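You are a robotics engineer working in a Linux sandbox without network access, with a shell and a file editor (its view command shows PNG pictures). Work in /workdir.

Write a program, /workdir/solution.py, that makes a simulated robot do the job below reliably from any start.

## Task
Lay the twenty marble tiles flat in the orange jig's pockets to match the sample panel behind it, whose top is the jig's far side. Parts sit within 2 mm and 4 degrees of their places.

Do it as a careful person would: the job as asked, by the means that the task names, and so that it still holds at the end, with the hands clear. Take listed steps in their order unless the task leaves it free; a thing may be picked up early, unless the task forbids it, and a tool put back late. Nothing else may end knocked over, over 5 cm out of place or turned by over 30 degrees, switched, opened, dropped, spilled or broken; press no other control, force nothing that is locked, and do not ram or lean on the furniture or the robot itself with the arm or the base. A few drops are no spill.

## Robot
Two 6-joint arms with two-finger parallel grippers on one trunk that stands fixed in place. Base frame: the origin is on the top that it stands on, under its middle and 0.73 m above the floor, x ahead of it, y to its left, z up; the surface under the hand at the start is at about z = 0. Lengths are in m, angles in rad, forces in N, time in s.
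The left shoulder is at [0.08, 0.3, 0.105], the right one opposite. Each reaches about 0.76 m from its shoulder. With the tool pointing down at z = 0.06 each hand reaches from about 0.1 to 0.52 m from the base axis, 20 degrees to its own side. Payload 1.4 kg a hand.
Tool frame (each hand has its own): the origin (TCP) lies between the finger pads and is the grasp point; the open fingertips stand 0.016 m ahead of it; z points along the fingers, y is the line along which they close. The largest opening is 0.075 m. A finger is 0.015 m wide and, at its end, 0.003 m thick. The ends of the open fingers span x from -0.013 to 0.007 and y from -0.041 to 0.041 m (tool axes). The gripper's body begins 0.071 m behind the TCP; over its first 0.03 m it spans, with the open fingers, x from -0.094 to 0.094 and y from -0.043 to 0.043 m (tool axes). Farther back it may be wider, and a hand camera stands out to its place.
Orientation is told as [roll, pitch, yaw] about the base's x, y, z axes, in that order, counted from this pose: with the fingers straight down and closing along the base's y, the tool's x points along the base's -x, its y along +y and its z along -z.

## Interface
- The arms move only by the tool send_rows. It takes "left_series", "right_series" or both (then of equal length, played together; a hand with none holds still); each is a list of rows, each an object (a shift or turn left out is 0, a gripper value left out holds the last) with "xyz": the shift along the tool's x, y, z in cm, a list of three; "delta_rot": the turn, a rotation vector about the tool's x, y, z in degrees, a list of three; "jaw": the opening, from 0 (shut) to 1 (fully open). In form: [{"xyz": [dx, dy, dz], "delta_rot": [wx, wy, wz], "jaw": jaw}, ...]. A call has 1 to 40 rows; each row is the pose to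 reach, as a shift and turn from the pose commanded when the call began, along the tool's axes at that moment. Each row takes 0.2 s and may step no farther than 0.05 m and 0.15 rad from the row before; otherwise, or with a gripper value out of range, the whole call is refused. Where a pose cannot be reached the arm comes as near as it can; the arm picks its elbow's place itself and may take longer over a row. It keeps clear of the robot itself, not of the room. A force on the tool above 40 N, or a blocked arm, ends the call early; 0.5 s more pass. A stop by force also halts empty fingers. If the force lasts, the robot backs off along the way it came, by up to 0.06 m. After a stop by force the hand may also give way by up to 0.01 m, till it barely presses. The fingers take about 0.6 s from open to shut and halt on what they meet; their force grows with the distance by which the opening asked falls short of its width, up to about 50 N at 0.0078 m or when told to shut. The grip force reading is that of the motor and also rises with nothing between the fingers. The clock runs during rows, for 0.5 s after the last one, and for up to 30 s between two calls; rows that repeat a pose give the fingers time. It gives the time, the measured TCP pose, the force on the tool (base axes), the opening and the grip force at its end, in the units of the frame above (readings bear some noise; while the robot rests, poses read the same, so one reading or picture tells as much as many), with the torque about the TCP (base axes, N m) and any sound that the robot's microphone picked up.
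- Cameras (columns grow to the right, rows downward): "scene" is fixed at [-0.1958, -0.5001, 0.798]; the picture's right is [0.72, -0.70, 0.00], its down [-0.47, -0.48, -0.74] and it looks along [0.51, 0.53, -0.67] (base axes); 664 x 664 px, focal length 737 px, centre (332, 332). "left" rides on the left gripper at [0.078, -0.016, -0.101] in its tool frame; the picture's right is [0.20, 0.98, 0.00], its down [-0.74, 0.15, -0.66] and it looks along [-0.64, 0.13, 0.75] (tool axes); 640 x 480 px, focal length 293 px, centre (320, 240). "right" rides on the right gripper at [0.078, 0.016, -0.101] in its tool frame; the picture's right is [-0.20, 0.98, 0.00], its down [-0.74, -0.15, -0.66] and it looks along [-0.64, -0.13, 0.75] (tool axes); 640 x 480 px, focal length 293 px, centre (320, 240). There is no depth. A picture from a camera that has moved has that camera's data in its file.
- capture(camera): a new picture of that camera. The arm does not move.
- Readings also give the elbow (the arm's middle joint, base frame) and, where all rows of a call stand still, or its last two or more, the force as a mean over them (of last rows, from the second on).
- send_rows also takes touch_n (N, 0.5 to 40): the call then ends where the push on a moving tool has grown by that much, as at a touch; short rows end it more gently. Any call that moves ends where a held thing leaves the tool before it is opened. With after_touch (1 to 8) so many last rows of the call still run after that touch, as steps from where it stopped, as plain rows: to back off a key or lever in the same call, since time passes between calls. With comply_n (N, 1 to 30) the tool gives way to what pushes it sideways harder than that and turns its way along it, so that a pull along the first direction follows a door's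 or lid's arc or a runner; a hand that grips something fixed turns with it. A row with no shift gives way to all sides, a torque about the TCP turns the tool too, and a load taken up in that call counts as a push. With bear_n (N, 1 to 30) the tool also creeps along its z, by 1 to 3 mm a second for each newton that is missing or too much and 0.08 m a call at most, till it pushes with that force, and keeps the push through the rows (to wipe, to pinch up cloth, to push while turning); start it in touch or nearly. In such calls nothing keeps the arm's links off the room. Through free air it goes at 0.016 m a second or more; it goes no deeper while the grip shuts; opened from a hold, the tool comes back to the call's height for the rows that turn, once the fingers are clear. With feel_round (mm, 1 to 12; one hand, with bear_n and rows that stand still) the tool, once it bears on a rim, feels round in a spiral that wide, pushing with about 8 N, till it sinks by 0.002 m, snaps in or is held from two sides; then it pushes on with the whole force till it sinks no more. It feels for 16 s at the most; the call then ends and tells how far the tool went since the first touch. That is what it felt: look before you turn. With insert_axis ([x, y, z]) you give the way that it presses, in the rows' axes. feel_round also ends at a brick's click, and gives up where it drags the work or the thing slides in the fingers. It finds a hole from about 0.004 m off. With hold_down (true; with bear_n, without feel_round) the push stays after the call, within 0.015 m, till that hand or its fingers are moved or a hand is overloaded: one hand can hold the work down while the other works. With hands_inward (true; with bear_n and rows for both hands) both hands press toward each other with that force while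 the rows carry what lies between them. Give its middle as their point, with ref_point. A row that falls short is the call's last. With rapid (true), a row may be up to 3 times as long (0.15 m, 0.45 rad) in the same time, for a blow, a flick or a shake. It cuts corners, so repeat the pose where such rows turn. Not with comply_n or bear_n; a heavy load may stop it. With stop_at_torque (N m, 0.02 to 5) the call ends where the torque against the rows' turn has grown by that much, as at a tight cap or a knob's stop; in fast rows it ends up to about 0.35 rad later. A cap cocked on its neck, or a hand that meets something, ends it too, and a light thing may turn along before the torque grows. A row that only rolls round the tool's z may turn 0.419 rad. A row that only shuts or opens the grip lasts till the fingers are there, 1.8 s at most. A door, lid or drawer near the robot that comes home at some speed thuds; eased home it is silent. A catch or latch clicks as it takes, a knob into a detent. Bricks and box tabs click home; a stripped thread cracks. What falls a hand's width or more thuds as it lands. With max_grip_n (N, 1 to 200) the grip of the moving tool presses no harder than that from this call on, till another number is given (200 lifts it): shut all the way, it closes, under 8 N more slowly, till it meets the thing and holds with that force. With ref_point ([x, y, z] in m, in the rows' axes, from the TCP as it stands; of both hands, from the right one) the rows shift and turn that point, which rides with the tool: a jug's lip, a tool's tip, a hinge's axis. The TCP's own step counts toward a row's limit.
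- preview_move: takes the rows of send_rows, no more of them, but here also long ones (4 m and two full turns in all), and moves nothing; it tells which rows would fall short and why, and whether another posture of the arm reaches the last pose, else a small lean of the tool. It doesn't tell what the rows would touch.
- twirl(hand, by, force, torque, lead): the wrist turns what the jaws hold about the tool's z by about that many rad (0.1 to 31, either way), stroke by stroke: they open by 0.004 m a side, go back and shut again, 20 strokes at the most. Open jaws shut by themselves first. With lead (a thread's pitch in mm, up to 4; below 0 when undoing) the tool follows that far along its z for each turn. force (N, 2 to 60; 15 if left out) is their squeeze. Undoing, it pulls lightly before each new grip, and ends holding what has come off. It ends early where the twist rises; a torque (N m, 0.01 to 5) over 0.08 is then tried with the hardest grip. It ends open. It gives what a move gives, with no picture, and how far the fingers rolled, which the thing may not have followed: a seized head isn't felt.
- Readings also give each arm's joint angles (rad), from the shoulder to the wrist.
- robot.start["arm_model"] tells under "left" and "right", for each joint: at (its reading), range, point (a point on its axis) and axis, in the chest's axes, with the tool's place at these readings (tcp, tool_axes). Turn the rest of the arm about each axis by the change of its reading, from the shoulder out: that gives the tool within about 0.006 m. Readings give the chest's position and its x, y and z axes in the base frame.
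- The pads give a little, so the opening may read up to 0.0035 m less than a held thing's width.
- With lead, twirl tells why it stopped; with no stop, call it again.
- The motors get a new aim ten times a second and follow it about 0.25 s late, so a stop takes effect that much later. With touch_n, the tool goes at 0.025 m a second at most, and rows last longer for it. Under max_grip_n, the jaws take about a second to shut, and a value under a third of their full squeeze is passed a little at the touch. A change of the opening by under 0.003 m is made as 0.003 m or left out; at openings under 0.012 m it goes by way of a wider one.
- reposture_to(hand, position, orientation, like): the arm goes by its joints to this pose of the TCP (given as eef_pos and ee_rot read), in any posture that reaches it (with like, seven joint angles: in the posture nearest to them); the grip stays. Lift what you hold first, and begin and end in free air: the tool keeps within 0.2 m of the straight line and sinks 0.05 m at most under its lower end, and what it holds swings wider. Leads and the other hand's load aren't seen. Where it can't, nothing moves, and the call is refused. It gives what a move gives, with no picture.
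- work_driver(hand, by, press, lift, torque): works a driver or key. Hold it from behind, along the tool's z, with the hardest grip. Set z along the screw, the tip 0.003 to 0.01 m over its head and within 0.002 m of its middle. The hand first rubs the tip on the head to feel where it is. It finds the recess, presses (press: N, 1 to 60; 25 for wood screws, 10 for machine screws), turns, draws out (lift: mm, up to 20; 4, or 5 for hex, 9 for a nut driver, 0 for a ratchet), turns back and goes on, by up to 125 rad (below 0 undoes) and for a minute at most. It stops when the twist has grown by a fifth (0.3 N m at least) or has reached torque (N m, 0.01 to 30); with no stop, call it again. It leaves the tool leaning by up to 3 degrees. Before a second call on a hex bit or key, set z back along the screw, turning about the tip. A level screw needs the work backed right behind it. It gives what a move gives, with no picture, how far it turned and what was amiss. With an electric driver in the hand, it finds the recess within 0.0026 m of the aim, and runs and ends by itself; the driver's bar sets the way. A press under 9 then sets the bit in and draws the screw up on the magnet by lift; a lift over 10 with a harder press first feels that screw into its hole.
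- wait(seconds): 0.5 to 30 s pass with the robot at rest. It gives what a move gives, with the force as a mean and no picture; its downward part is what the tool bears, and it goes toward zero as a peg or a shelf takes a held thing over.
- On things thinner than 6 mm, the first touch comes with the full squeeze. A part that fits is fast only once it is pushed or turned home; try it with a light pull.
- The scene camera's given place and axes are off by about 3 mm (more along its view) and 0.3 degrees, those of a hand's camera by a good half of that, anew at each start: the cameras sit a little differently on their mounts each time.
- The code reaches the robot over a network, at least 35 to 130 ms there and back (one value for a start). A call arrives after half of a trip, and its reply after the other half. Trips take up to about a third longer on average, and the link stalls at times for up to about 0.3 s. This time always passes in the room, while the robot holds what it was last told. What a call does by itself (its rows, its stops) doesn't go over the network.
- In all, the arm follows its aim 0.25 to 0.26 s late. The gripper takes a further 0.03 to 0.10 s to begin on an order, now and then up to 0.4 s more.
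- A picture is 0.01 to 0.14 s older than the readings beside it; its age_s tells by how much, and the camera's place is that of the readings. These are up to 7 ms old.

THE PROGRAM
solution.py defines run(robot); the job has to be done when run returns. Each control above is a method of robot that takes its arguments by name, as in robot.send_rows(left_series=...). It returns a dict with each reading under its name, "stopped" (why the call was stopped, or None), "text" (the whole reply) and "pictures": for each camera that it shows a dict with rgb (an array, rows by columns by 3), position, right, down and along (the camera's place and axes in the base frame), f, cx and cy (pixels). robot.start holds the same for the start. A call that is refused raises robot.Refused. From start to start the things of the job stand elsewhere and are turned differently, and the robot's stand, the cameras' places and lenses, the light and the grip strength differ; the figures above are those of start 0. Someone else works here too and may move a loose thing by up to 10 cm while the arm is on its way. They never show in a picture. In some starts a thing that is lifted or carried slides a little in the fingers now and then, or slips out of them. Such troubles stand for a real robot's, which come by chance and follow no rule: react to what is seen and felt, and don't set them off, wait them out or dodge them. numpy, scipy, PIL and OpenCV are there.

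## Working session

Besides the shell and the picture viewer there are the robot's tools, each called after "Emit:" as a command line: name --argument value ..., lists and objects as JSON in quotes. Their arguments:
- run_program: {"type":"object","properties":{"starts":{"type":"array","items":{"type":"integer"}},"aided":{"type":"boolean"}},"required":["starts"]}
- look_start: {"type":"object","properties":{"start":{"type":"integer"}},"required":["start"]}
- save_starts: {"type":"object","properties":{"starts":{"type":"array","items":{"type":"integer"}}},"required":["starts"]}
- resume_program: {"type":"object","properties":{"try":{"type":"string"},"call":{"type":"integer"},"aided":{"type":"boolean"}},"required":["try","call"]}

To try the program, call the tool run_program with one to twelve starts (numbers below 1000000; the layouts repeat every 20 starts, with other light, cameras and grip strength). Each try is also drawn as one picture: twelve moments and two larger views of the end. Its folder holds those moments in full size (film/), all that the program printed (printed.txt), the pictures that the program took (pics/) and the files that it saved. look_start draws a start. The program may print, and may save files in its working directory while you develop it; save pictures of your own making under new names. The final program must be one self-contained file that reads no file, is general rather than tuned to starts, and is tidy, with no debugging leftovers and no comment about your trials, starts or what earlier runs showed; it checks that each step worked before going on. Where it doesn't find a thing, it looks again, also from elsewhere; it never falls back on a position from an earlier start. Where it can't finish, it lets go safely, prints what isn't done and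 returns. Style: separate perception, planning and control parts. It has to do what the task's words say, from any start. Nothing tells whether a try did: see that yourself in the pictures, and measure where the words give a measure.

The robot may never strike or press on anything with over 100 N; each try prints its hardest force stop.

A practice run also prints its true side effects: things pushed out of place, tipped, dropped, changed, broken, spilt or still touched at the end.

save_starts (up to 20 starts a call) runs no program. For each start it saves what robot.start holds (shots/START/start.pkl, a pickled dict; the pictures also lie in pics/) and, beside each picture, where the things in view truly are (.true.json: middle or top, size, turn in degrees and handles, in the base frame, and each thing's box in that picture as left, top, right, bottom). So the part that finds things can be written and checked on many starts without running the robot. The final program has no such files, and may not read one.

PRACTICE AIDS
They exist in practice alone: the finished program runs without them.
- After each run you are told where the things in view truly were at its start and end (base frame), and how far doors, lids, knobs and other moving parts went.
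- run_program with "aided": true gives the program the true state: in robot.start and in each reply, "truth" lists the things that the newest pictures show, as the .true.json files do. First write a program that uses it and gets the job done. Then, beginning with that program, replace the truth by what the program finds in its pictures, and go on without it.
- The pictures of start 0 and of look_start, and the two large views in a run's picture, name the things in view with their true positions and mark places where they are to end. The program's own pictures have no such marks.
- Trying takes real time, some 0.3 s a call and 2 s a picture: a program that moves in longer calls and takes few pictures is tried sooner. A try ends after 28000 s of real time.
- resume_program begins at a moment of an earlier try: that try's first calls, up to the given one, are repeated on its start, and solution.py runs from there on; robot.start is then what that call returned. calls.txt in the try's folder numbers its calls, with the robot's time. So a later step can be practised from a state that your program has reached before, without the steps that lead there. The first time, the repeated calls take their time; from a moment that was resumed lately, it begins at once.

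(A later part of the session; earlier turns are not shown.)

View /workdir/v/a.png

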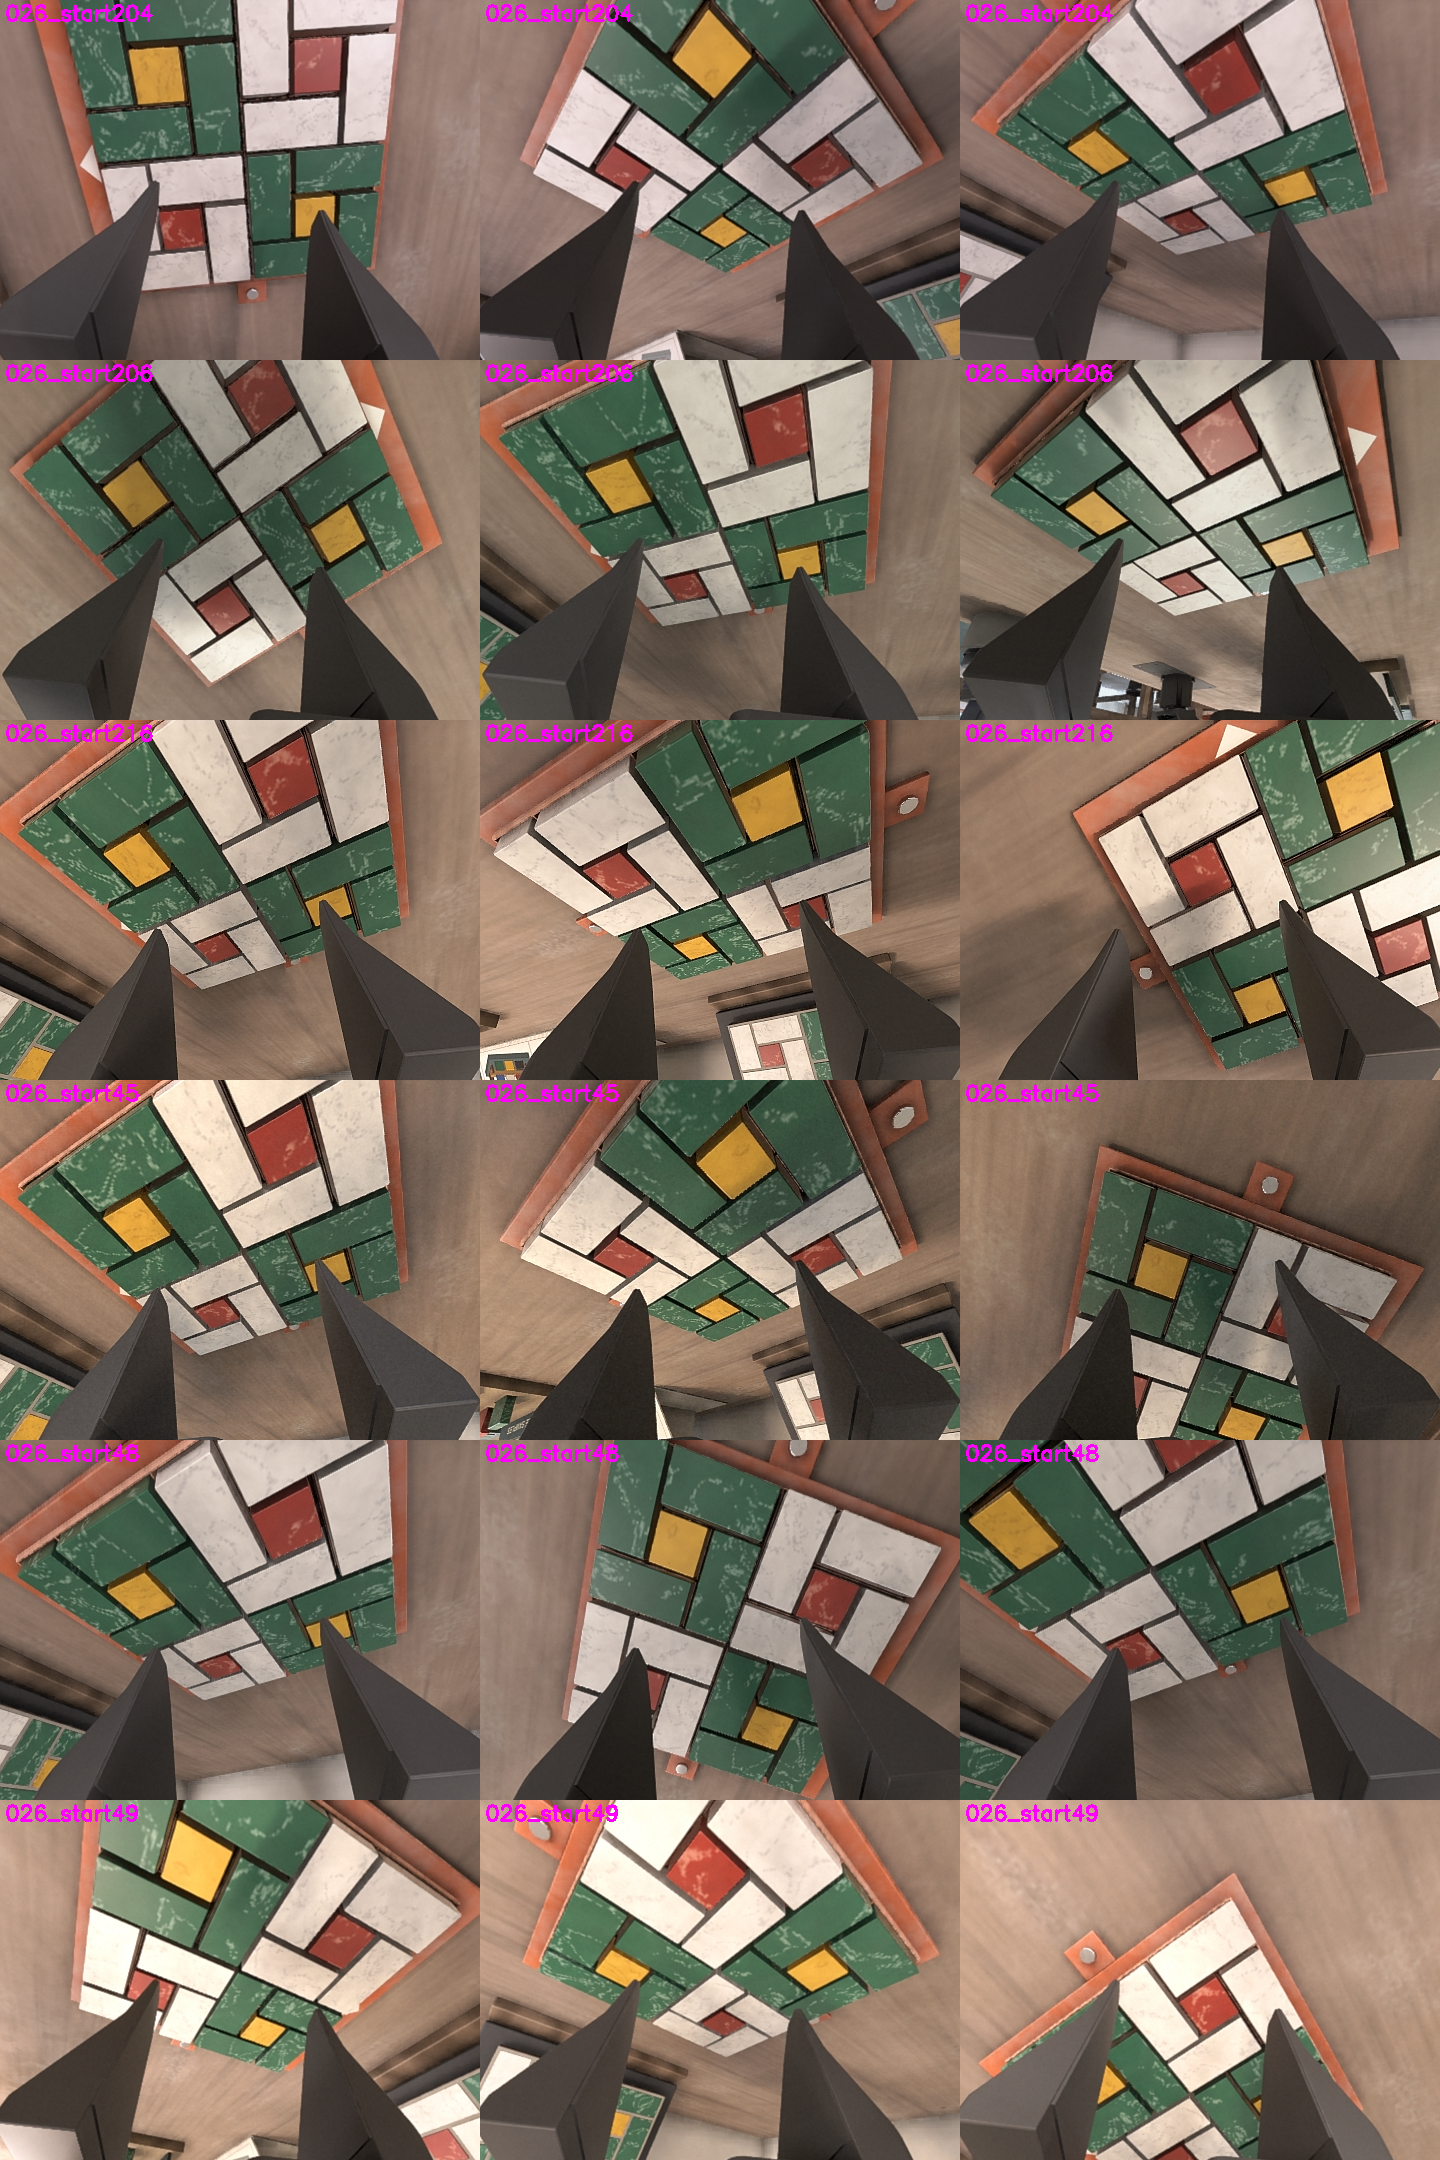

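View /workdir/runs/026_start216/film.png

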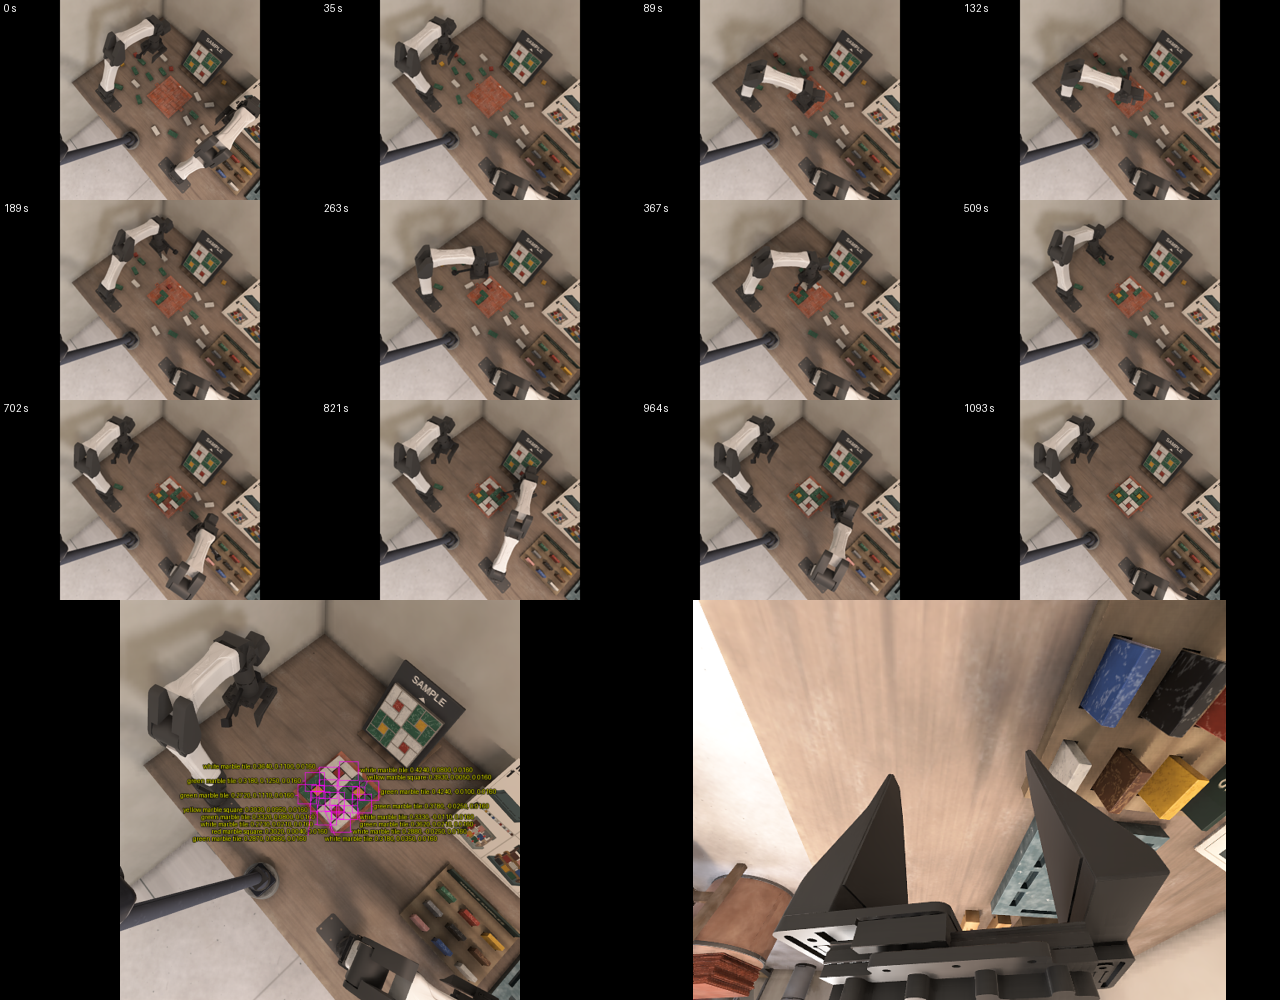

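```bash
cd /workdir && head -5 runs/026_start216/calls.txt | cut -c1-300; grep -n -i "stop\|limit" runs/026_start216/calls.txt | cut -c1-300 | head; wc -l runs/026_start216/calls.txt; ls runs/026_start216/pics | tail -150 | grep png | tr '\n' ' '
```

```text
1 2.6 s send_rows
2 4.5 s send_rows
3 4.6 s capture
4 7.0 s send_rows
5 9.0 s send_rows
682 runs/026_start216/calls.txt
400_right.png 406_right.png 414_right.png 419_right.png 425_right.png 428_right.png 431_right.png 437_right.png 439_right.png 442_right.png 447_right.png 453_right.png 455_right.png 461_right.png 463_right.png 467_right.png 471_right.png 477_right.png 481_right.png 486_right.png 489_right.png 492_right.png 499_right.png 502_right.png 507_right.png 509_right.png 512_right.png 520_right.png 530_right.png 538_right.png 540_right.png 545_right.png 547_right.png 551_right.png 556_right.png 560_right.png 564_right.png 569_right.png 571_right.png 573_right.png 575_right.png 578_right.png 583_right.png 591_right.png 595_right.png 602_right.png 606_right.png 613_right.png 619_right.png 621_right.png 624_left.png 627_left.png 631_left.png 638_left.png 641_left.png 647_left.png 651_left.png 656_left.png 659_right.png 663_right.png 669_right.png 671_right.png 684_right.png 686_right.png 700_right.png 703_right.png 708_right.png 711_right.png 715_right.png 722_right.png 724_right.png 726_right.png 728_right.png 731_right.png 733_right.png 
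```

```bash
cd /workdir && cat parts/g_job.py
```

```text
MOST_STEPS, MOST_SETBACKS, MOST_NIPS = 220, 45, 4


class Job:
    """The work, step by step; each step looks at how it went."""

    def __init__(self, robot):
        self.robot = robot
        self.hands = {side: Hand(robot, side) for side in SIDES}
        self.bench = self.planner = self.move = self.aim = None
        self.active, self.parked, self.setbacks = "left", set(), 0
        self.fallen, self.mislaid, self.scene_shift = [], [], np.eye(4)

    def attempt(self, action, *arguments):
        """What the action gives, or None after a setback.

        A fallen tile is to be looked for; any other failure counts against the pose that the hand was making for.
        """
        try:
            return action(*arguments)
        except Setback as setback:
            print(f"Setback: {setback}")
            self.setbacks += 1
            if isinstance(setback, Slip):
                self.fallen.append(setback.tile)
            elif self.aim:
                self.planner.shunned.append(self.aim)
            self.aim = None

    # ---- Moving

    def rise(self, hand, extra=0.0):
        if hand.squeezes and not hand.load:
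            hand.release(10 * MM)
        goal = raised(self.planner.hover(hand, hand.pose), extra)
        if goal[2, 3] - hand.pose[2, 3] > 6 * MM:
            with contextlib.suppress(Shortfall):
                hand.shift(goal, 8 * MM)

    def follow_route(self, hand, goal, opening=None):
        self.rise(hand)
        route = self.planner.route(hand, goal)
        if route is None:
            raise Setback(f"the {hand.side} hand has no clear way")
        hand.move(paced(route, 30 * MM), None if hand.load else opening)
        hand.catch_up()

    def park(self, *sides):
        for side in sides:
            if side not in self.parked:
                self.follow_route(self.hands[side], self.planner.parking[side], MAX_OPENING)
                self.parked.add(side)

    def park_both(self):
        self.park(self.active, other_side(self.active))

    def travel(self, hand, goal, opening=MAX_OPENING):
        """Brings a hand over the goal, with the other one out of its way."""
        self.aim = hand.side, goal
        self.park(other_side(hand.side))
        self.active = hand.side
        self.parked.discard(hand.side)
        self.follow_route(hand, self.planner.hover(hand, goal), opening)

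    # ---- Looking

    def robot_spheres(self, looking=None):
        arms = [arm_spheres(side, hand.pose)[HAND_SPHERES.stop if side == looking else 0:] for side, hand in self.hands.items()]
        return np.concatenate([MAST] + arms)

    def look(self, hand):
        """Takes in a picture from the hand's camera; returns its view and the loose tiles that it measured."""
        view = hand.view_of(hand.capture())
        view.cover_solids(self.bench.fixtures, self.robot_spheres(hand.side))
        held = hand.load_in_world() if hand.load else None
        if held:
            place_held(view, held, hand.in_base_axes(SLIDE_SPREAD))
        measured = self.bench.study(view, held)
        if measured is None:
            raise Setback(f"the {hand.side} camera's picture doesn't match the jig")
        hand.learn(view, held)
        self.bench.weigh_laid(view, held)
        return view, measured

    def tour(self, action, target, distance, count, sides=SIDES, direction=(0, 0, -1)):
        """Brings a camera to one viewpoint of the target after another, and yields what action(hand) gives there."""
        def visit(hand, pose):
            self.travel(hand, pose)
            return action(hand)

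        eyes = []
        for _ in range(count):
            viewpoint = self.planner.viewpoint(sides, target, distance, direction, eyes)
            if viewpoint is None:
                return
            hand, pose = self.hands[viewpoint[0]], viewpoint[1]
            eyes.append(apply(pose, hand.mount[:3, 3]))
            if outcome := self.attempt(visit, hand, pose):
                yield outcome

    def scene_view(self, reply=None):
        """The scene camera's view, and the spheres round the robot at that time."""
        picture = (reply or self.robot.capture(camera="scene"))["pictures"]["scene"]
        return View(picture, stated_pose(picture), spread(*[1e-6] * 6)), self.robot_spheres()

    def study_scene(self, view, spheres):
        view.pose = self.scene_shift @ view.pose
        view.prior = view.pose, view.covariance
        if self.bench.pattern is None:
            self.bench.pattern = read_panel(view, self.bench.jig)[0]
        view.cover_solids(self.bench.fixtures, spheres)
        self.bench.study(view)

    # ---- Getting to know the bench

    def survey(self):
        scenes, seen = self.seek_jig_in_scene()
        self.set_up(self.seek_jig_by_hand() if seen is None else seen)
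        self.attempt(self.park_both)
        scenes.append(self.scene_view())
        doubt = 25 * MM if seen is None else 0.008 * np.linalg.norm(scenes[0][0].eye - seen[:3, 3])
        for side in SIDES[::-1]:
            self.hands[side].calibration.doubt_base(doubt)
            for distance, first in ((0.26, True), (0.2, False)):
                calibrate = functools.partial(self.calibrate, with_mount=first)
                if not any(self.tour(calibrate, self.bench.jig[:3, 3], distance, 5, [side])):
                    raise Setback(f"the {side} camera can't make out the jig")
        shift = self.anchor_world()
        if seen is not None:
            self.scene_shift = shift
        for scene in scenes:
            self.study_scene(*scene)
        panel, facing = apply(self.bench.jig, PANEL_MIDDLE), self.bench.jig[:3, :3] @ turn_y(30 * DEG)[:, 0]
        if self.bench.pattern is None and not any(self.tour(self.read_sample, panel, 0.32, 6, SIDES, facing)):
            raise Setback("the sample panel can't be read")

    def set_up(self, jig):
        self.bench = Bench(jig)
        self.planner = Planner(self.bench, self.hands)
        self.parked.clear()

    def anchor_world(self):
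        """Shifts the jig to where the two hands' views agree that it is; returns that shift."""
        shift = -np.mean([hand.calibration.base_shift for hand in self.hands.values()], axis=0)
        for hand in self.hands.values():
            hand.calibration.shift_world(shift)
        shift = make_pose(position=[*shift, 0])
        self.set_up(shift @ self.bench.jig)
        return shift

    def swing(self, hand, angle, radius):
        """Draws an arm in to this radius and swings it outward to this angle, high over the bench."""
        start = joint_angles(hand.side, hand.pose)
        drawn_in = joint_angles(hand.side, folded_pose(hand.side, start[0], radius))
        swung = np.r_[OUTWARD[hand.side] * angle, drawn_in[1:]]
        angles = np.r_[np.linspace(start, drawn_in, 20), np.linspace(drawn_in, swung, 20)]
        hand.move(paced(joint_axes(hand.side, angles)[2], 30 * MM))

    def seek_jig_in_scene(self):
        """Views from the scene camera, with the arms ever elsewhere till the jig shows well; and its pose or None."""
        scenes = [self.scene_view(self.robot.start)]
        jig, support = find_jig(scenes[0][0])
        for radius in (0.22, 0.34):
            if support < 0.7:
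                for side, hand in self.hands.items():
                    in_the_way = OUTWARD[side] * scenes[0][0].eye[1] > 0.3
                    self.attempt(self.swing, hand, 70 * DEG if in_the_way else 0, radius)
                scenes.append(self.scene_view())
                jig, support = max((jig, support), find_jig(scenes[-1][0]), key=lambda found: found[1])
        return scenes, jig if support > 0.3 else None

    def seek_jig_by_hand(self):
        for angle, hand in itertools.product((-35 * DEG, -10 * DEG), self.hands.values()):
            self.attempt(self.swing, hand, angle, 0.2)
            view = hand.view_of(hand.capture())
            self.attempt(self.swing, hand, 0, 0.2)
            jig = match_jig(view)
            if jig is not None and align_with_jig(view, jig):
                return jig
        raise Setback("the jig can't be found")

    def calibrate(self, hand, with_mount):
        """Learns where the hand truly is from a view of the empty jig; False if the jig doesn't show."""
        picture = hand.capture()
        if with_mount:
            hand.check_mount(picture)
        view = hand.view_of(picture)
        if not align_with_jig(view, self.bench.jig):
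            return False
        hand.learn(view, None)
        return True

    def read_sample(self, hand):
        self.bench.pattern = read_panel(hand.view_of(hand.capture()), self.bench.jig)[0]
        return self.bench.pattern is not None

    # ---- Finding tiles

    def looks_round(self):
        """Looks for loose tiles, ever more thoroughly, and yields after each look."""
        for afresh in (False, True):
            self.park_both()
            self.bench.bare &= not afresh
            self.study_scene(*self.scene_view())
            yield
            visited = []
            while (spot := self.bench.unseen_spot(visited)) is not None:
                visited.append(spot)
                yield any(self.tour(self.look, spot, 0.22, 2))
            while self.mislaid:
                tile = self.mislaid.pop()
                yield self.bench.lacks(tile.colour) and self.hunt(tile, 0.13)

    def hunt(self, lost, reach):
        """Looks from up to three sides for a tile that was last known near here, however it lies; tells if it was found."""
        known, views, spot = self.bench.tiles(), [], np.r_[lost.xy, TILE_HEIGHT]
        for view, measured in self.tour(self.look, spot, 0.15 + reach, 3):
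            new = [tile for tile in measured
                   if tile.colour == lost.colour and not any(same_place(tile, other) for other in known)]
            if any(np.linalg.norm(tile.xy - lost.xy) < reach or not self.bench.lacks(lost.colour) for tile in new):
                return True
            views.append(view)
            stray = find_stray(views, lost.colour, spot, reach, self.bench.jig, self.bench.tiles()) if len(views) > 1 else None
            if stray and stray.match > 0.14:
                self.bench.add_stray(stray)
                return True
        return False

    def recover(self, hand):
        """Lifts the hand well clear of a tile that has fallen, and finds that tile."""
        lost = self.fallen.pop()
        self.attempt(self.rise, hand, 0.05)
        if not (self.hunt(lost, 0.075) or self.hunt(lost, 0.13)):
            self.mislaid.append(lost)

    def sight(self, hand, tile, must_show=True):
        """The tile as the hand's camera now measures it."""
        for seen in self.look(hand)[1]:
            if seen.colour == tile.colour and same_place(seen, tile):
                seen.pose = max(seen.alike(seen.pose), key=lambda pose: pose[:3, 0] @ tile.pose[:3, 0])
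                return seen
        if not must_show and tile in self.bench.loose:
            return tile
        self.bench.strike_off(tile)
        self.mislaid.append(tile)
        raise Setback(f"a {tile.colour} tile isn't where it was")

    # ---- Moving a tile

    def pick(self, move):
        hand, width = self.hands[move.side], grip_width(move.tile, move.grasp)
        self.travel(hand, move.tile.pose @ move.grasp, width + 2 * FINGER_ROOM)
        tile = self.sight(hand, move.tile)
        goal = tile.pose @ move.grasp
        cost = self.planner.finger_cost(tile, move.grasp[None, None]) + self.planner.work_cost(hand.side, goal[None])
        if not np.isfinite(cost):
            raise Setback(f"there is no room to take a {tile.colour} tile this way")
        hand.settle(raised(goal, 18 * MM), 2.5 * MM, 8 * MM)
        for tries in range(3):
            hand.settle(goal, 2 * MM, 1.5 * MM)
            tile = self.sight(hand, tile, must_show=False)
            goal = tile.pose @ move.grasp
            hand.settle(goal, 1.5 * MM, 0.7 * MM)
            hand.set_opening(0)
            gripped = hand.grips(width) and hand.opening < width + 4.5 * MM
            if gripped and (tries == 2 or hand.miss(goal)[1] < (1.1 if move.by_rim else 3) * MM):
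                break
            hand.set_opening(width + 2 * FINGER_ROOM)
            if not gripped:
                raise Setback(f"the fingers didn't get hold of a {tile.colour} tile")
        self.bench.strike_off(tile)
        self.lift(hand, tile, move)

    def rescue(self, move):
        """Takes up a stray tile; should that fail, it has to be found anew."""
        hand, width, goal = self.hands[move.side], grip_width(move.tile, move.grasp), move.tile.pose @ move.grasp
        self.travel(hand, goal, width + 2 * FINGER_ROOM)
        self.look(hand)
        self.fallen.append(move.tile)
        if move.tile not in self.bench.loose:
            raise Setback(f"a stray {move.tile.colour} tile isn't where it was")
        self.bench.loose.remove(move.tile)
        hand.settle(raised(goal, 22 * MM), 2 * MM, 8 * MM)
        hand.settle(goal, 1.5 * MM, 1 * MM)
        hand.set_opening(0)
        if not hand.grips(width):
            raise Setback(f"the fingers didn't get hold of a stray {move.tile.colour} tile")
        self.fallen.pop()
        self.lift(hand, move.tile, move)

    def lift(self, hand, tile, move):
        hand.take(tile)
        self.move = move
        self.rise(hand)

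    def deliver(self, hand):
        """Tries once to lay the held tile; else puts it down where it can be taken better."""
        place = self.planner.pocket_place(hand, self.move.pocket) if self.move.by_rim else None
        self.move = self.move._replace(by_rim=False)
        if place is None:
            self.put_down(hand)
        else:
            self.lay(hand, place)

    def put_down(self, hand):
        place = self.planner.ground_place(hand, self.move.pocket)
        if place is None:
            self.study_scene(*self.scene_view())
            place = self.planner.ground_place(hand, self.move.pocket)
        if place is None:
            self.let_go(hand)
            raise Setback("there is no good place to put a tile down")
        self.travel(hand, place @ inverse(hand.load.pose))
        self.look(hand)
        tile = hand.load.moved_to(place, None)
        if any(other.distance(tile.corners()).min() < 8 * MM or same_place(other, tile) for other in self.bench.loose):
            raise Setback("a place on the bench is no longer free")
        hand.settle(raised(place, 4 * MM) @ inverse(hand.load.pose), 3 * MM, 2 * MM)
        hand.shift(raised(place, -0.5 * MM) @ inverse(hand.load.pose), 3 * MM, touching=True)
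        tile.pose[:2, 3] = (hand.pose @ hand.load.pose)[:2, 3]
        (self.fallen if self.move.tile.is_stray or place[2, 2] < 0.99 else self.bench.loose).append(tile)
        hand.release(10 * MM)
        self.rise(hand)

    def let_go(self, hand):
        """Sets the held tile down on whatever is under it."""
        corners = apply(hand.pose, hand.load.corners())
        below = LAID_TOP if over_jig(self.bench.jig, corners[:, :2]).any() else 0
        hand.shift(raised(hand.pose, below - corners[:, 2].min()), 4 * MM, touching=True)
        self.fallen.append(hand.load_in_world())
        hand.release(10 * MM)

    def load_miss(self, hand, goal):
        """How far sideways a new picture has the held tile from this pose."""
        self.look(hand)
        if not hand.load_shows:
            raise Setback("the held tile can't be made out")
        return hand.miss(goal @ inverse(hand.load.pose))[0]

    def line_up(self, hand, place):
        """Holds the tile just over its pocket's ribs, as exactly as the camera can tell."""
        over = raised(place, RIB_TOP - FLOOR + 3.5 * MM)
        for _ in range(3):
            hand.settle(over @ inverse(hand.load.pose), 0.7 * MM, 1.7 * MM)
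            if self.load_miss(hand, over) < 0.9 * MM:
                return

    def ease_in(self, hand, place):
        """Lowers the tile into the pocket, circling ever wider; tells whether it sank between the ribs."""
        goal = raised(place, -1 * MM) @ inverse(hand.load.pose)
        ring, approach = turn_z(np.linspace(0, 2 * np.pi, 9))[:, :, 0], [*paced([hand.pose, goal], 3 * MM), goal]
        for radius in (1.6 * MM, 3 * MM, 4.2 * MM):
            hand.move([*approach, *make_pose(position=radius * ring) @ goal, goal], touching=True)
            if (hand.pose @ hand.load.pose)[2, 3] - place[2, 3] < 4.2 * MM:
                return True
            approach = []
        return False

    def lay(self, hand, place):
        self.travel(hand, place @ inverse(hand.load.pose))
        self.load_miss(hand, place)
        if not np.isfinite(self.planner.laying_cost(hand, place[None])):
            raise Setback("the tile has slid too far in the fingers to be laid")
        hand.settle(raised(place, TILE_HEIGHT + 6 * MM) @ inverse(hand.load.pose), 1.3 * MM, 4 * MM)
        for _ in range(3):
            self.line_up(hand, place)
            if self.ease_in(hand, place):
                break
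        self.bench.mark_laid(self.move.pocket)
        hand.release(3.8 * MM)
        self.leave_tile(hand)

    def leave_tile(self, hand):
        hand.shift(raised(hand.pose, 12 * MM), 5 * MM)
        hand.shift(raised(hand.pose, 16 * MM), opening=MAX_OPENING)
        self.look(hand)

    # ---- Shifting a tile with the fingertips

    def drag(self, drag):
        """Sets the fingertips down behind a tile, or on it, and slides it along the bench."""
        hand = self.hands[drag.side]
        self.travel(hand, drag.tile.pose @ drag.rake, RAKE_OPENING + 2 * FINGER_ROOM)
        tile = self.sight(hand, drag.tile, must_show=False)
        hand.set_opening(RAKE_OPENING)
        hand.settle(raised(tile.pose @ drag.rake, 5 * MM), 2 * MM, 2 * MM)
        path = tile.pose @ make_pose(position=np.linspace(0, drag.shift, 13))
        sunk = raised(path @ drag.rake, -RAKE_DEPTH)
        hand.move([*paced([hand.pose, sunk[0]], 3 * MM), *sunk], touching=True)
        shifted = tile.moved_to(path[-1], None)
        self.bench.strike_off(tile)
        self.bench.loose.append(shifted)
        self.rise(hand, 10 * MM)
        hand.set_opening(RAKE_OPENING + 2 * FINGER_ROOM)
        found = [seen.xy for seen in self.look(hand)[1] if seen.colour == tile.colour]
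        if not any(np.linalg.norm(xy - shifted.xy) < 0.6 * DRAG_LENGTH for xy in found):
            raise Setback(f"a {tile.colour} tile isn't where it was to slide")

    def nip_home(self, tile):
        """Closes the fingertips just over the laid tiles; that pushes one that hangs on a rib into its pocket."""
        rise = np.abs((inverse(tile.pose) @ tile.likeliest)[2, :2]) * tile.half[:2]
        lengthwise = not tile.nips[-1] if tile.nips else bool(rise[0] > rise[1] + 0.5 * MM)
        tile.nips.append(lengthwise)
        cost, side, nip = self.planner.best_nip(tile, lengthwise)
        if not np.isfinite(cost):
            raise Setback(f"a {tile.colour} tile in the jig is out of reach")
        hand, width, goal = self.hands[side], grip_width(tile, nip), tile.pose @ nip
        self.travel(hand, goal, width + 2 * FINGER_ROOM)
        for height in (9 * MM, 0):
            self.look(hand)
            hand.settle(raised(goal, height), 0.8 * MM + height / 6, 0.8 * MM + height / 4)
        hand.set_opening(width - 7 * MM)
        hand.set_opening(width + FINGER_ROOM)
        tile.forget()
        self.leave_tile(hand)

    # ---- Checking the laid tiles

    def make_sure(self, tile):
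        """Looks at a laid tile from other sides till it is plain how it lies."""
        views = self.tour(self.look, tile.pose[:3, 3], 0.18, 3)
        while abs(tile.seating) < PLAIN_SEATING and not tile.is_missing and next(views, None):
            pass

    def inspect(self):
        """Judges all laid tiles afresh."""
        for tile in self.bench.laid.values():
            tile.forget()
        list(self.tour(self.look, self.bench.jig[:3, 3], 0.21, 3))
        for tile in self.bench.laid.values():
            self.make_sure(tile)

    def faults(self):
        return [pocket for pocket, tile in self.bench.laid.items()
                if tile.is_missing or tile.seating < (0 if len(tile.nips) < MOST_NIPS else -PLAIN_SEATING)]

    def mend(self, pocket):
        tile = self.bench.laid[pocket]
        self.make_sure(tile)
        if pocket not in self.faults():
            return
        if tile.is_missing:
            self.fallen.append(self.bench.laid.pop(pocket))
        elif len(tile.nips) < MOST_NIPS:
            self.nip_home(tile)
        else:
            self.bench.loose.append(self.bench.laid.pop(pocket).moved_to(tile.likeliest, None))

    # ---- The whole job

    def step(self):
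        """Does the next piece of work; False when nothing more can be done."""
        hand = self.hands[self.active]
        if hand.load:
            self.deliver(hand)
        elif self.fallen:
            self.recover(hand)
        elif move := self.planner.next_rescue():
            self.rescue(move)
        elif self.faults():
            self.mend(self.faults()[0])
        elif not self.bench.empty_pockets():
            self.inspect()
            return bool(self.faults())
        elif (move := self.planner.next_move(self.active)) is None:
            return any(self.planner.next_move(self.active) or self.planner.next_rescue() or self.faults()
                       for _ in self.looks_round()) or self.planner.narrow_margins()
        elif isinstance(move, Drag):
            self.drag(move)
        else:
            self.pick(move)
        return True

    def work(self):
        self.survey()
        for _ in range(MOST_STEPS):
            if self.setbacks > MOST_SETBACKS or self.attempt(self.step) is False:
                return

    def finish(self):
        """Puts down what is still held and takes both hands out of the way."""
        hand = self.hands[self.active]
        for release in (self.put_down, self.put_down, self.let_go, self.let_go) if self.planner else ():
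            if hand.load:
                self.attempt(release, hand)
            if not hand.load:
                self.attempt(self.park_both)

    def undone(self):
        if self.bench is None or self.bench.pattern is None:
            return ["no tile is laid"]
        return [f"no {self.bench.pattern[pocket]} tile lies flat in the pocket at row {pocket[0] + 1}, column {pocket[1] + 1}"
                for pocket in self.bench.empty_pockets() + self.faults()]


def run(robot):
    job = Job(robot)
    try:
        job.work()
    except Setback as setback:
        print(f"Stopped: {setback}")
    job.finish()
    print("\n".join(f"Not done: {what}" for what in job.undone()) or "All twenty tiles lie in their pockets.")
```

```bash
cd /workdir && sed -n 495,590p runs/026_start216/calls.txt | tr '\n' ';'; cat > t70.py <<'E'
import sys,glob,cv2,numpy as np,json
d,a,b=sys.argv[1],int(sys.argv[2]),int(sys.argv[3])
fs=[f for f in sorted(glob.glob(d+'/pics/*.png'),key=lambda f:int(f.split('/')[-1].split('_')[0])) if a<=int(f.split('/')[-1].split('_')[0])<=b]
ims=[]
for f in fs:
    im=cv2.resize(cv2.imread(f),(400,300)); cv2.putText(im,f.split('/')[-1],(5,20),0,.6,(255,0,255),2); ims.append(im)
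while len(ims)%4: ims.append(ims[0]*0)
cv2.imwrite('v/a.png',np.vstack([np.hstack(ims[i:i+4]) for i in range(0,len(ims),4)]))
E
python t70.py runs/026_start216 499 606; cat runs/026_start216/pics/571_right.json
```

```text
495 764.8 s send_rows;496 766.1 s send_rows;497 767.6 s send_rows;498 768.6 s send_rows;499 768.6 s capture;500 773.5 s send_rows;501 773.5 s capture;502 775.2 s send_rows;503 777.0 s send_rows;504 777.7 s send_rows;505 777.8 s capture;506 779.9 s send_rows;507 781.9 s send_rows;508 783.9 s send_rows;509 784.0 s capture;510 786.0 s send_rows;511 787.0 s send_rows;512 787.8 s send_rows;513 787.8 s capture;514 789.5 s send_rows;515 790.2 s send_rows;516 791.0 s send_rows;517 791.0 s capture;518 795.8 s send_rows;519 796.6 s send_rows;520 798.3 s send_rows;521 799.7 s send_rows;522 799.8 s capture;523 807.0 s send_rows;524 807.0 s capture;525 813.0 s send_rows;526 813.1 s capture;527 817.6 s send_rows;528 817.7 s capture;529 819.1 s send_rows;530 820.1 s send_rows;531 820.1 s capture;532 821.2 s send_rows;533 823.0 s send_rows;534 823.9 s send_rows;535 824.0 s capture;536 825.1 s send_rows;537 825.8 s send_rows;538 826.6 s send_rows;539 827.5 s send_rows;540 829.2 s send_rows;541 831.3 s send_rows;542 836.0 s send_rows;543 836.0 s capture;544 837.6 s send_rows;545 838.3 s send_rows;546 839.3 s send_rows;547 839.4 s capture;548 843.7 s send_rows;549 846.2 s send_rows;550 848.8 s send_rows;551 849.6 s send_rows;552 850.5 s send_rows;553 851.4 s send_rows;554 851.4 s capture;555 852.7 s send_rows;556 853.5 s send_rows;557 854.3 s send_rows;558 854.3 s capture;559 855.6 s send_rows;560 856.4 s send_rows;561 857.1 s send_rows;562 857.9 s send_rows;563 858.7 s send_rows;564 859.4 s send_rows;565 859.5 s capture;566 863.8 s send_rows;567 865.0 s send_rows;568 866.6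 s send_rows;569 868.1 s send_rows;570 868.1 s capture;571 874.4 s send_rows;572 874.4 s capture;573 881.0 s send_rows;574 883.5 s send_rows;575 883.5 s capture;576 885.5 s send_rows;577 887.0 s send_rows;578 887.1 s capture;579 889.1 s send_rows;580 891.1 s send_rows;581 899.4 s send_rows;582 899.5 s capture;583 901.9 s send_rows;584 903.5 s send_rows;585 904.7 s send_rows;586 906.4 s send_rows;587 913.4 s send_rows;588 913.4 s capture;589 914.9 s send_rows;590 916.5 s send_rows;{"position": [0.4318, 0.0027, 0.2029], "right": [0.9976, 0.0577, -0.0373], "down": [0.0668, -0.9417, 0.3297], "along": [-0.0161, -0.3313, -0.9434], "f": 292.7, "cx": 320.0, "cy": 240.0, "age_s": 0.05}
```

View /workdir/v/a.png

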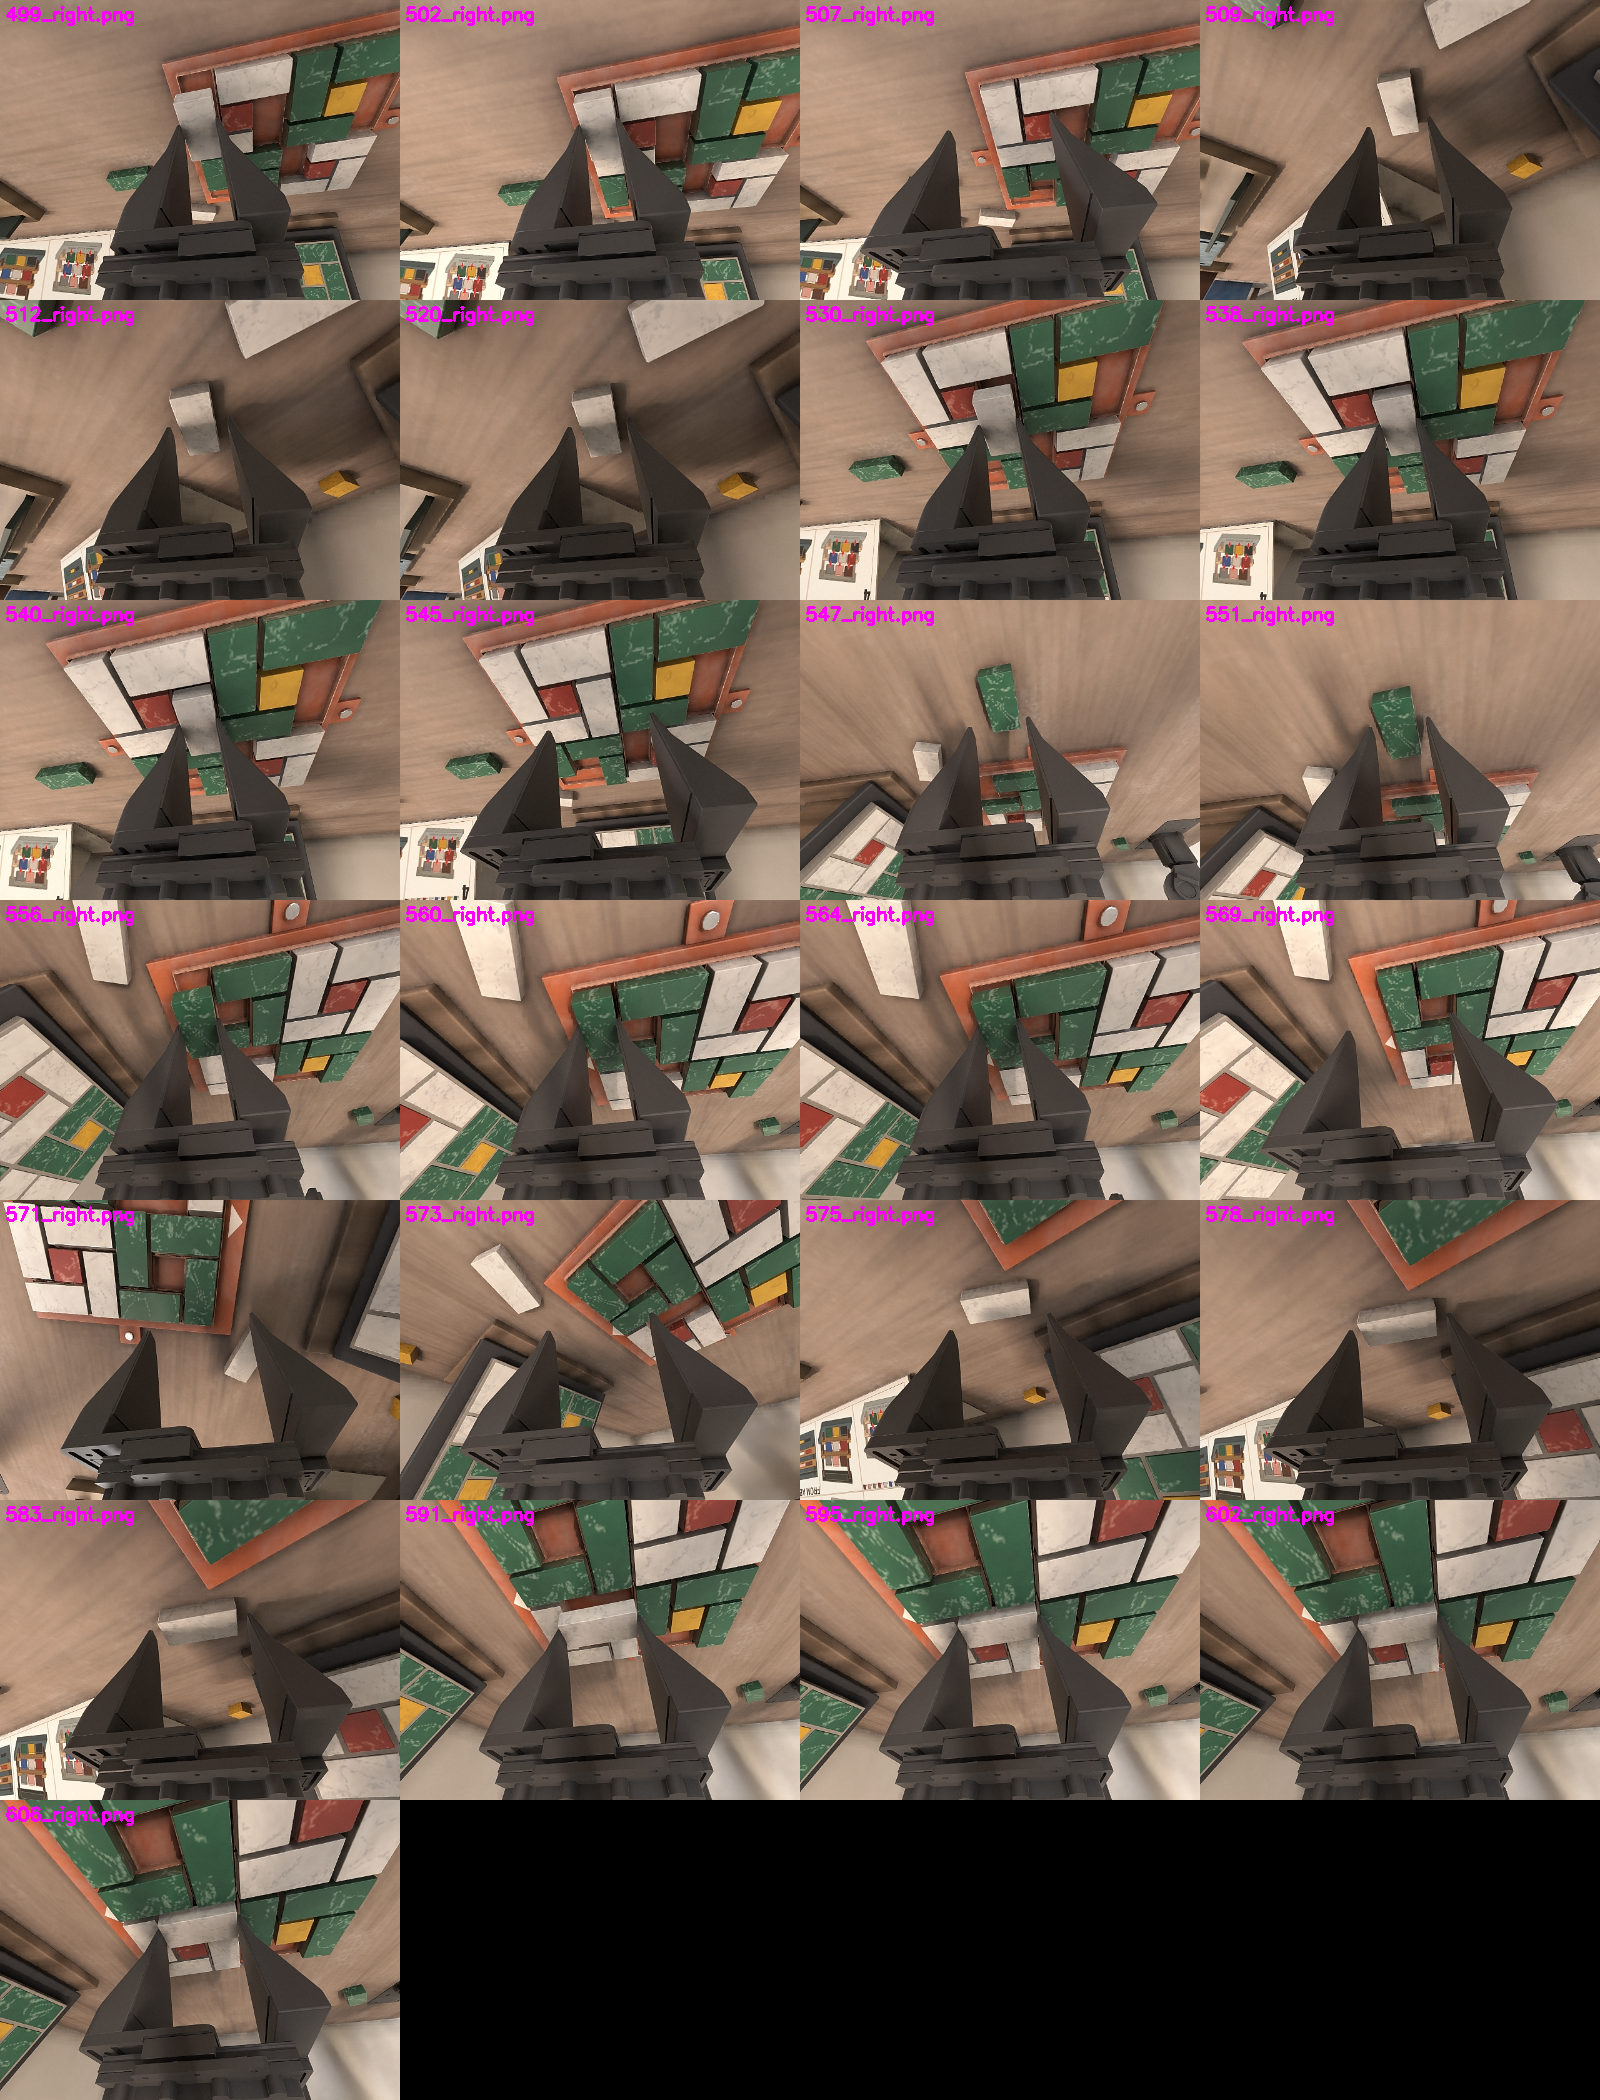

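```bash
cd /workdir && sed -n 570,682p runs/026_start216/calls.txt | tr '\n' ';'; python t70.py runs/026_start216 610 733; for i in 613 619 621 659 663 669 671 684 686 700 703; do echo $i; cat runs/026_start216/pics/${i}_right.json; echo; done
```

```text
570 868.1 s capture;571 874.4 s send_rows;572 874.4 s capture;573 881.0 s send_rows;574 883.5 s send_rows;575 883.5 s capture;576 885.5 s send_rows;577 887.0 s send_rows;578 887.1 s capture;579 889.1 s send_rows;580 891.1 s send_rows;581 899.4 s send_rows;582 899.5 s capture;583 901.9 s send_rows;584 903.5 s send_rows;585 904.7 s send_rows;586 906.4 s send_rows;587 913.4 s send_rows;588 913.4 s capture;589 914.9 s send_rows;590 916.5 s send_rows;591 916.5 s capture;592 917.6 s send_rows;593 918.5 s send_rows;594 920.3 s send_rows;595 922.3 s send_rows;596 924.0 s send_rows;597 924.1 s capture;598 925.6 s send_rows;599 926.6 s send_rows;600 927.4 s send_rows;601 927.4 s capture;602 931.9 s send_rows;603 932.7 s send_rows;604 934.3 s send_rows;605 935.2 s send_rows;606 935.3 s capture;607 941.1 s send_rows;608 947.4 s send_rows;609 947.5 s capture;610 949.2 s send_rows;611 950.7 s send_rows;612 951.5 s send_rows;613 951.5 s capture;614 953.5 s send_rows;615 955.5 s send_rows;616 959.5 s send_rows;617 964.4 s send_rows;618 964.4 s capture;619 971.0 s send_rows;620 971.1 s capture;621 973.6 s send_rows;622 974.6 s send_rows;623 975.5 s send_rows;624 976.5 s send_rows;625 977.5 s send_rows;626 978.2 s send_rows;627 979.0 s send_rows;628 979.8 s send_rows;629 980.5 s send_rows;630 981.3 s send_rows;631 985.6 s send_rows;632 990.2 s send_rows;633 990.2 s capture;634 999.5 s send_rows;635 999.6 s capture;636 1002.5 s send_rows;637 1003.2 s send_rows;638 1004.0 s send_rows;639 1004.8 s send_rows;640 1005.5 s send_rows;641 1006.3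 s send_rows;642 1007.0 s send_rows;643 1007.8 s send_rows;644 1009.4 s send_rows;645 1010.2 s send_rows;646 1012.3 s send_rows;647 1019.6 s send_rows;648 1019.6 s capture;649 1021.0 s send_rows;650 1022.9 s send_rows;651 1022.9 s capture;652 1024.1 s send_rows;653 1025.8 s send_rows;654 1027.8 s send_rows;655 1030.6 s send_rows;656 1030.7 s capture;657 1032.4 s send_rows;658 1033.3 s send_rows;659 1033.4 s capture;660 1034.9 s send_rows;661 1035.7 s send_rows;662 1036.5 s send_rows;663 1036.6 s capture;664 1041.3 s send_rows;665 1043.9 s send_rows;666 1046.5 s send_rows;667 1047.8 s send_rows;668 1049.3 s send_rows;669 1050.3 s send_rows;670 1050.3 s capture;671 1057.1 s send_rows;672 1057.2 s capture;673 1059.5 s send_rows;674 1059.5 s capture;675 1067.2 s send_rows;676 1067.2 s capture;677 1073.4 s send_rows;678 1073.7 s capture;679 1081.7 s send_rows;680 1081.8 s capture;681 1091.2 s send_rows;682 1092.8 s send_rows;613
{"position": [0.357, -0.0326, 0.1211], "right": [-0.975, 0.2146, 0.0569], "down": [0.166, 0.5351, 0.8283], "along": [0.1473, 0.8171, -0.5574], "f": 292.7, "cx": 320.0, "cy": 240.0, "age_s": 0.041}
619
{"position": [0.357, -0.0301, 0.154], "right": [-0.978, 0.2047, 0.0409], "down": [0.1492, 0.5484, 0.8228], "along": [0.146, 0.8107, -0.5669], "f": 292.7, "cx": 320.0, "cy": 240.0, "age_s": 0.029}
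621
{"position": [0.5448, -0.1605, 0.0826], "right": [-0.2707, 0.9509, 0.1503], "down": [0.1551, -0.1109, 0.9817], "along": [0.9501, 0.289, -0.1175], "f": 292.7, "cx": 320.0, "cy": 240.0, "age_s": 0.044}
659
{"position": [0.5427, -0.1562, 0.0747], "right": [-0.2826, 0.9454, 0.1623], "down": [0.0588, -0.1517, 0.9867], "along": [0.9574, 0.2884, -0.0127], "f": 292.7, "cx": 320.0, "cy": 240.0, "age_s": 0.046}
663
{"position": [0.544, -0.1606, 0.037], "right": [-0.2974, 0.9396, 0.1696], "down": [0.0619, -0.1582, 0.9855], "along": [0.9527, 0.3035, -0.0112], "f": 292.7, "cx": 320.0, "cy": 240.0, "age_s": 0.051}
669
{"position": [0.306, -0.2205, 0.0763], "right": [-0.7829, 0.6056, 0.1425], "down": [0.1291, -0.066, 0.9894], "along": [0.6086, 0.7931, -0.0266], "f": 292.7, "cx": 320.0, "cy": 240.0, "age_s": 0.044}
671
{"position": [0.2478, -0.0881, 0.0778], "right": [0.1306, 0.9671, 0.2182], "down": [0.0274, -0.2235, 0.9743], "along": [0.991, -0.1213, -0.0556], "f": 292.7, "cx": 320.0, "cy": 240.0, "age_s": 0.027}
684
{"position": [0.415, -0.2479, 0.0732], "right": [-0.9943, -0.0172, 0.1047], "down": [0.1038, 0.0454, 0.9936], "along": [-0.0219, 0.9989, -0.0433], "f": 292.7, "cx": 320.0, "cy": 240.0, "age_s": 0.024}
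686
{"position": [0.1892, -0.0012, 0.0777], "right": [0.7509, 0.6342, 0.1841], "down": [-0.052, -0.2212, 0.9738], "along": [0.6584, -0.7408, -0.1331], "f": 292.7, "cx": 320.0, "cy": 240.0, "age_s": 0.042}
700
{"position": [0.3426, -0.1793, 0.1421], "right": [-0.8017, -0.5975, -0.0143], "down": [-0.4016, 0.5209, 0.7532], "along": [-0.4426, 0.6096, -0.6576], "f": 292.7, "cx": 320.0, "cy": 240.0, "age_s": 0.036}
703
{"position": [0.3452, -0.1768, 0.12], "right": [-0.7896, -0.6132, -0.0232], "down": [-0.4206, 0.5133, 0.7481], "along": [-0.4468, 0.6005, -0.6632], "f": 292.7, "cx": 320.0, "cy": 240.0, "age_s": 0.048}
```

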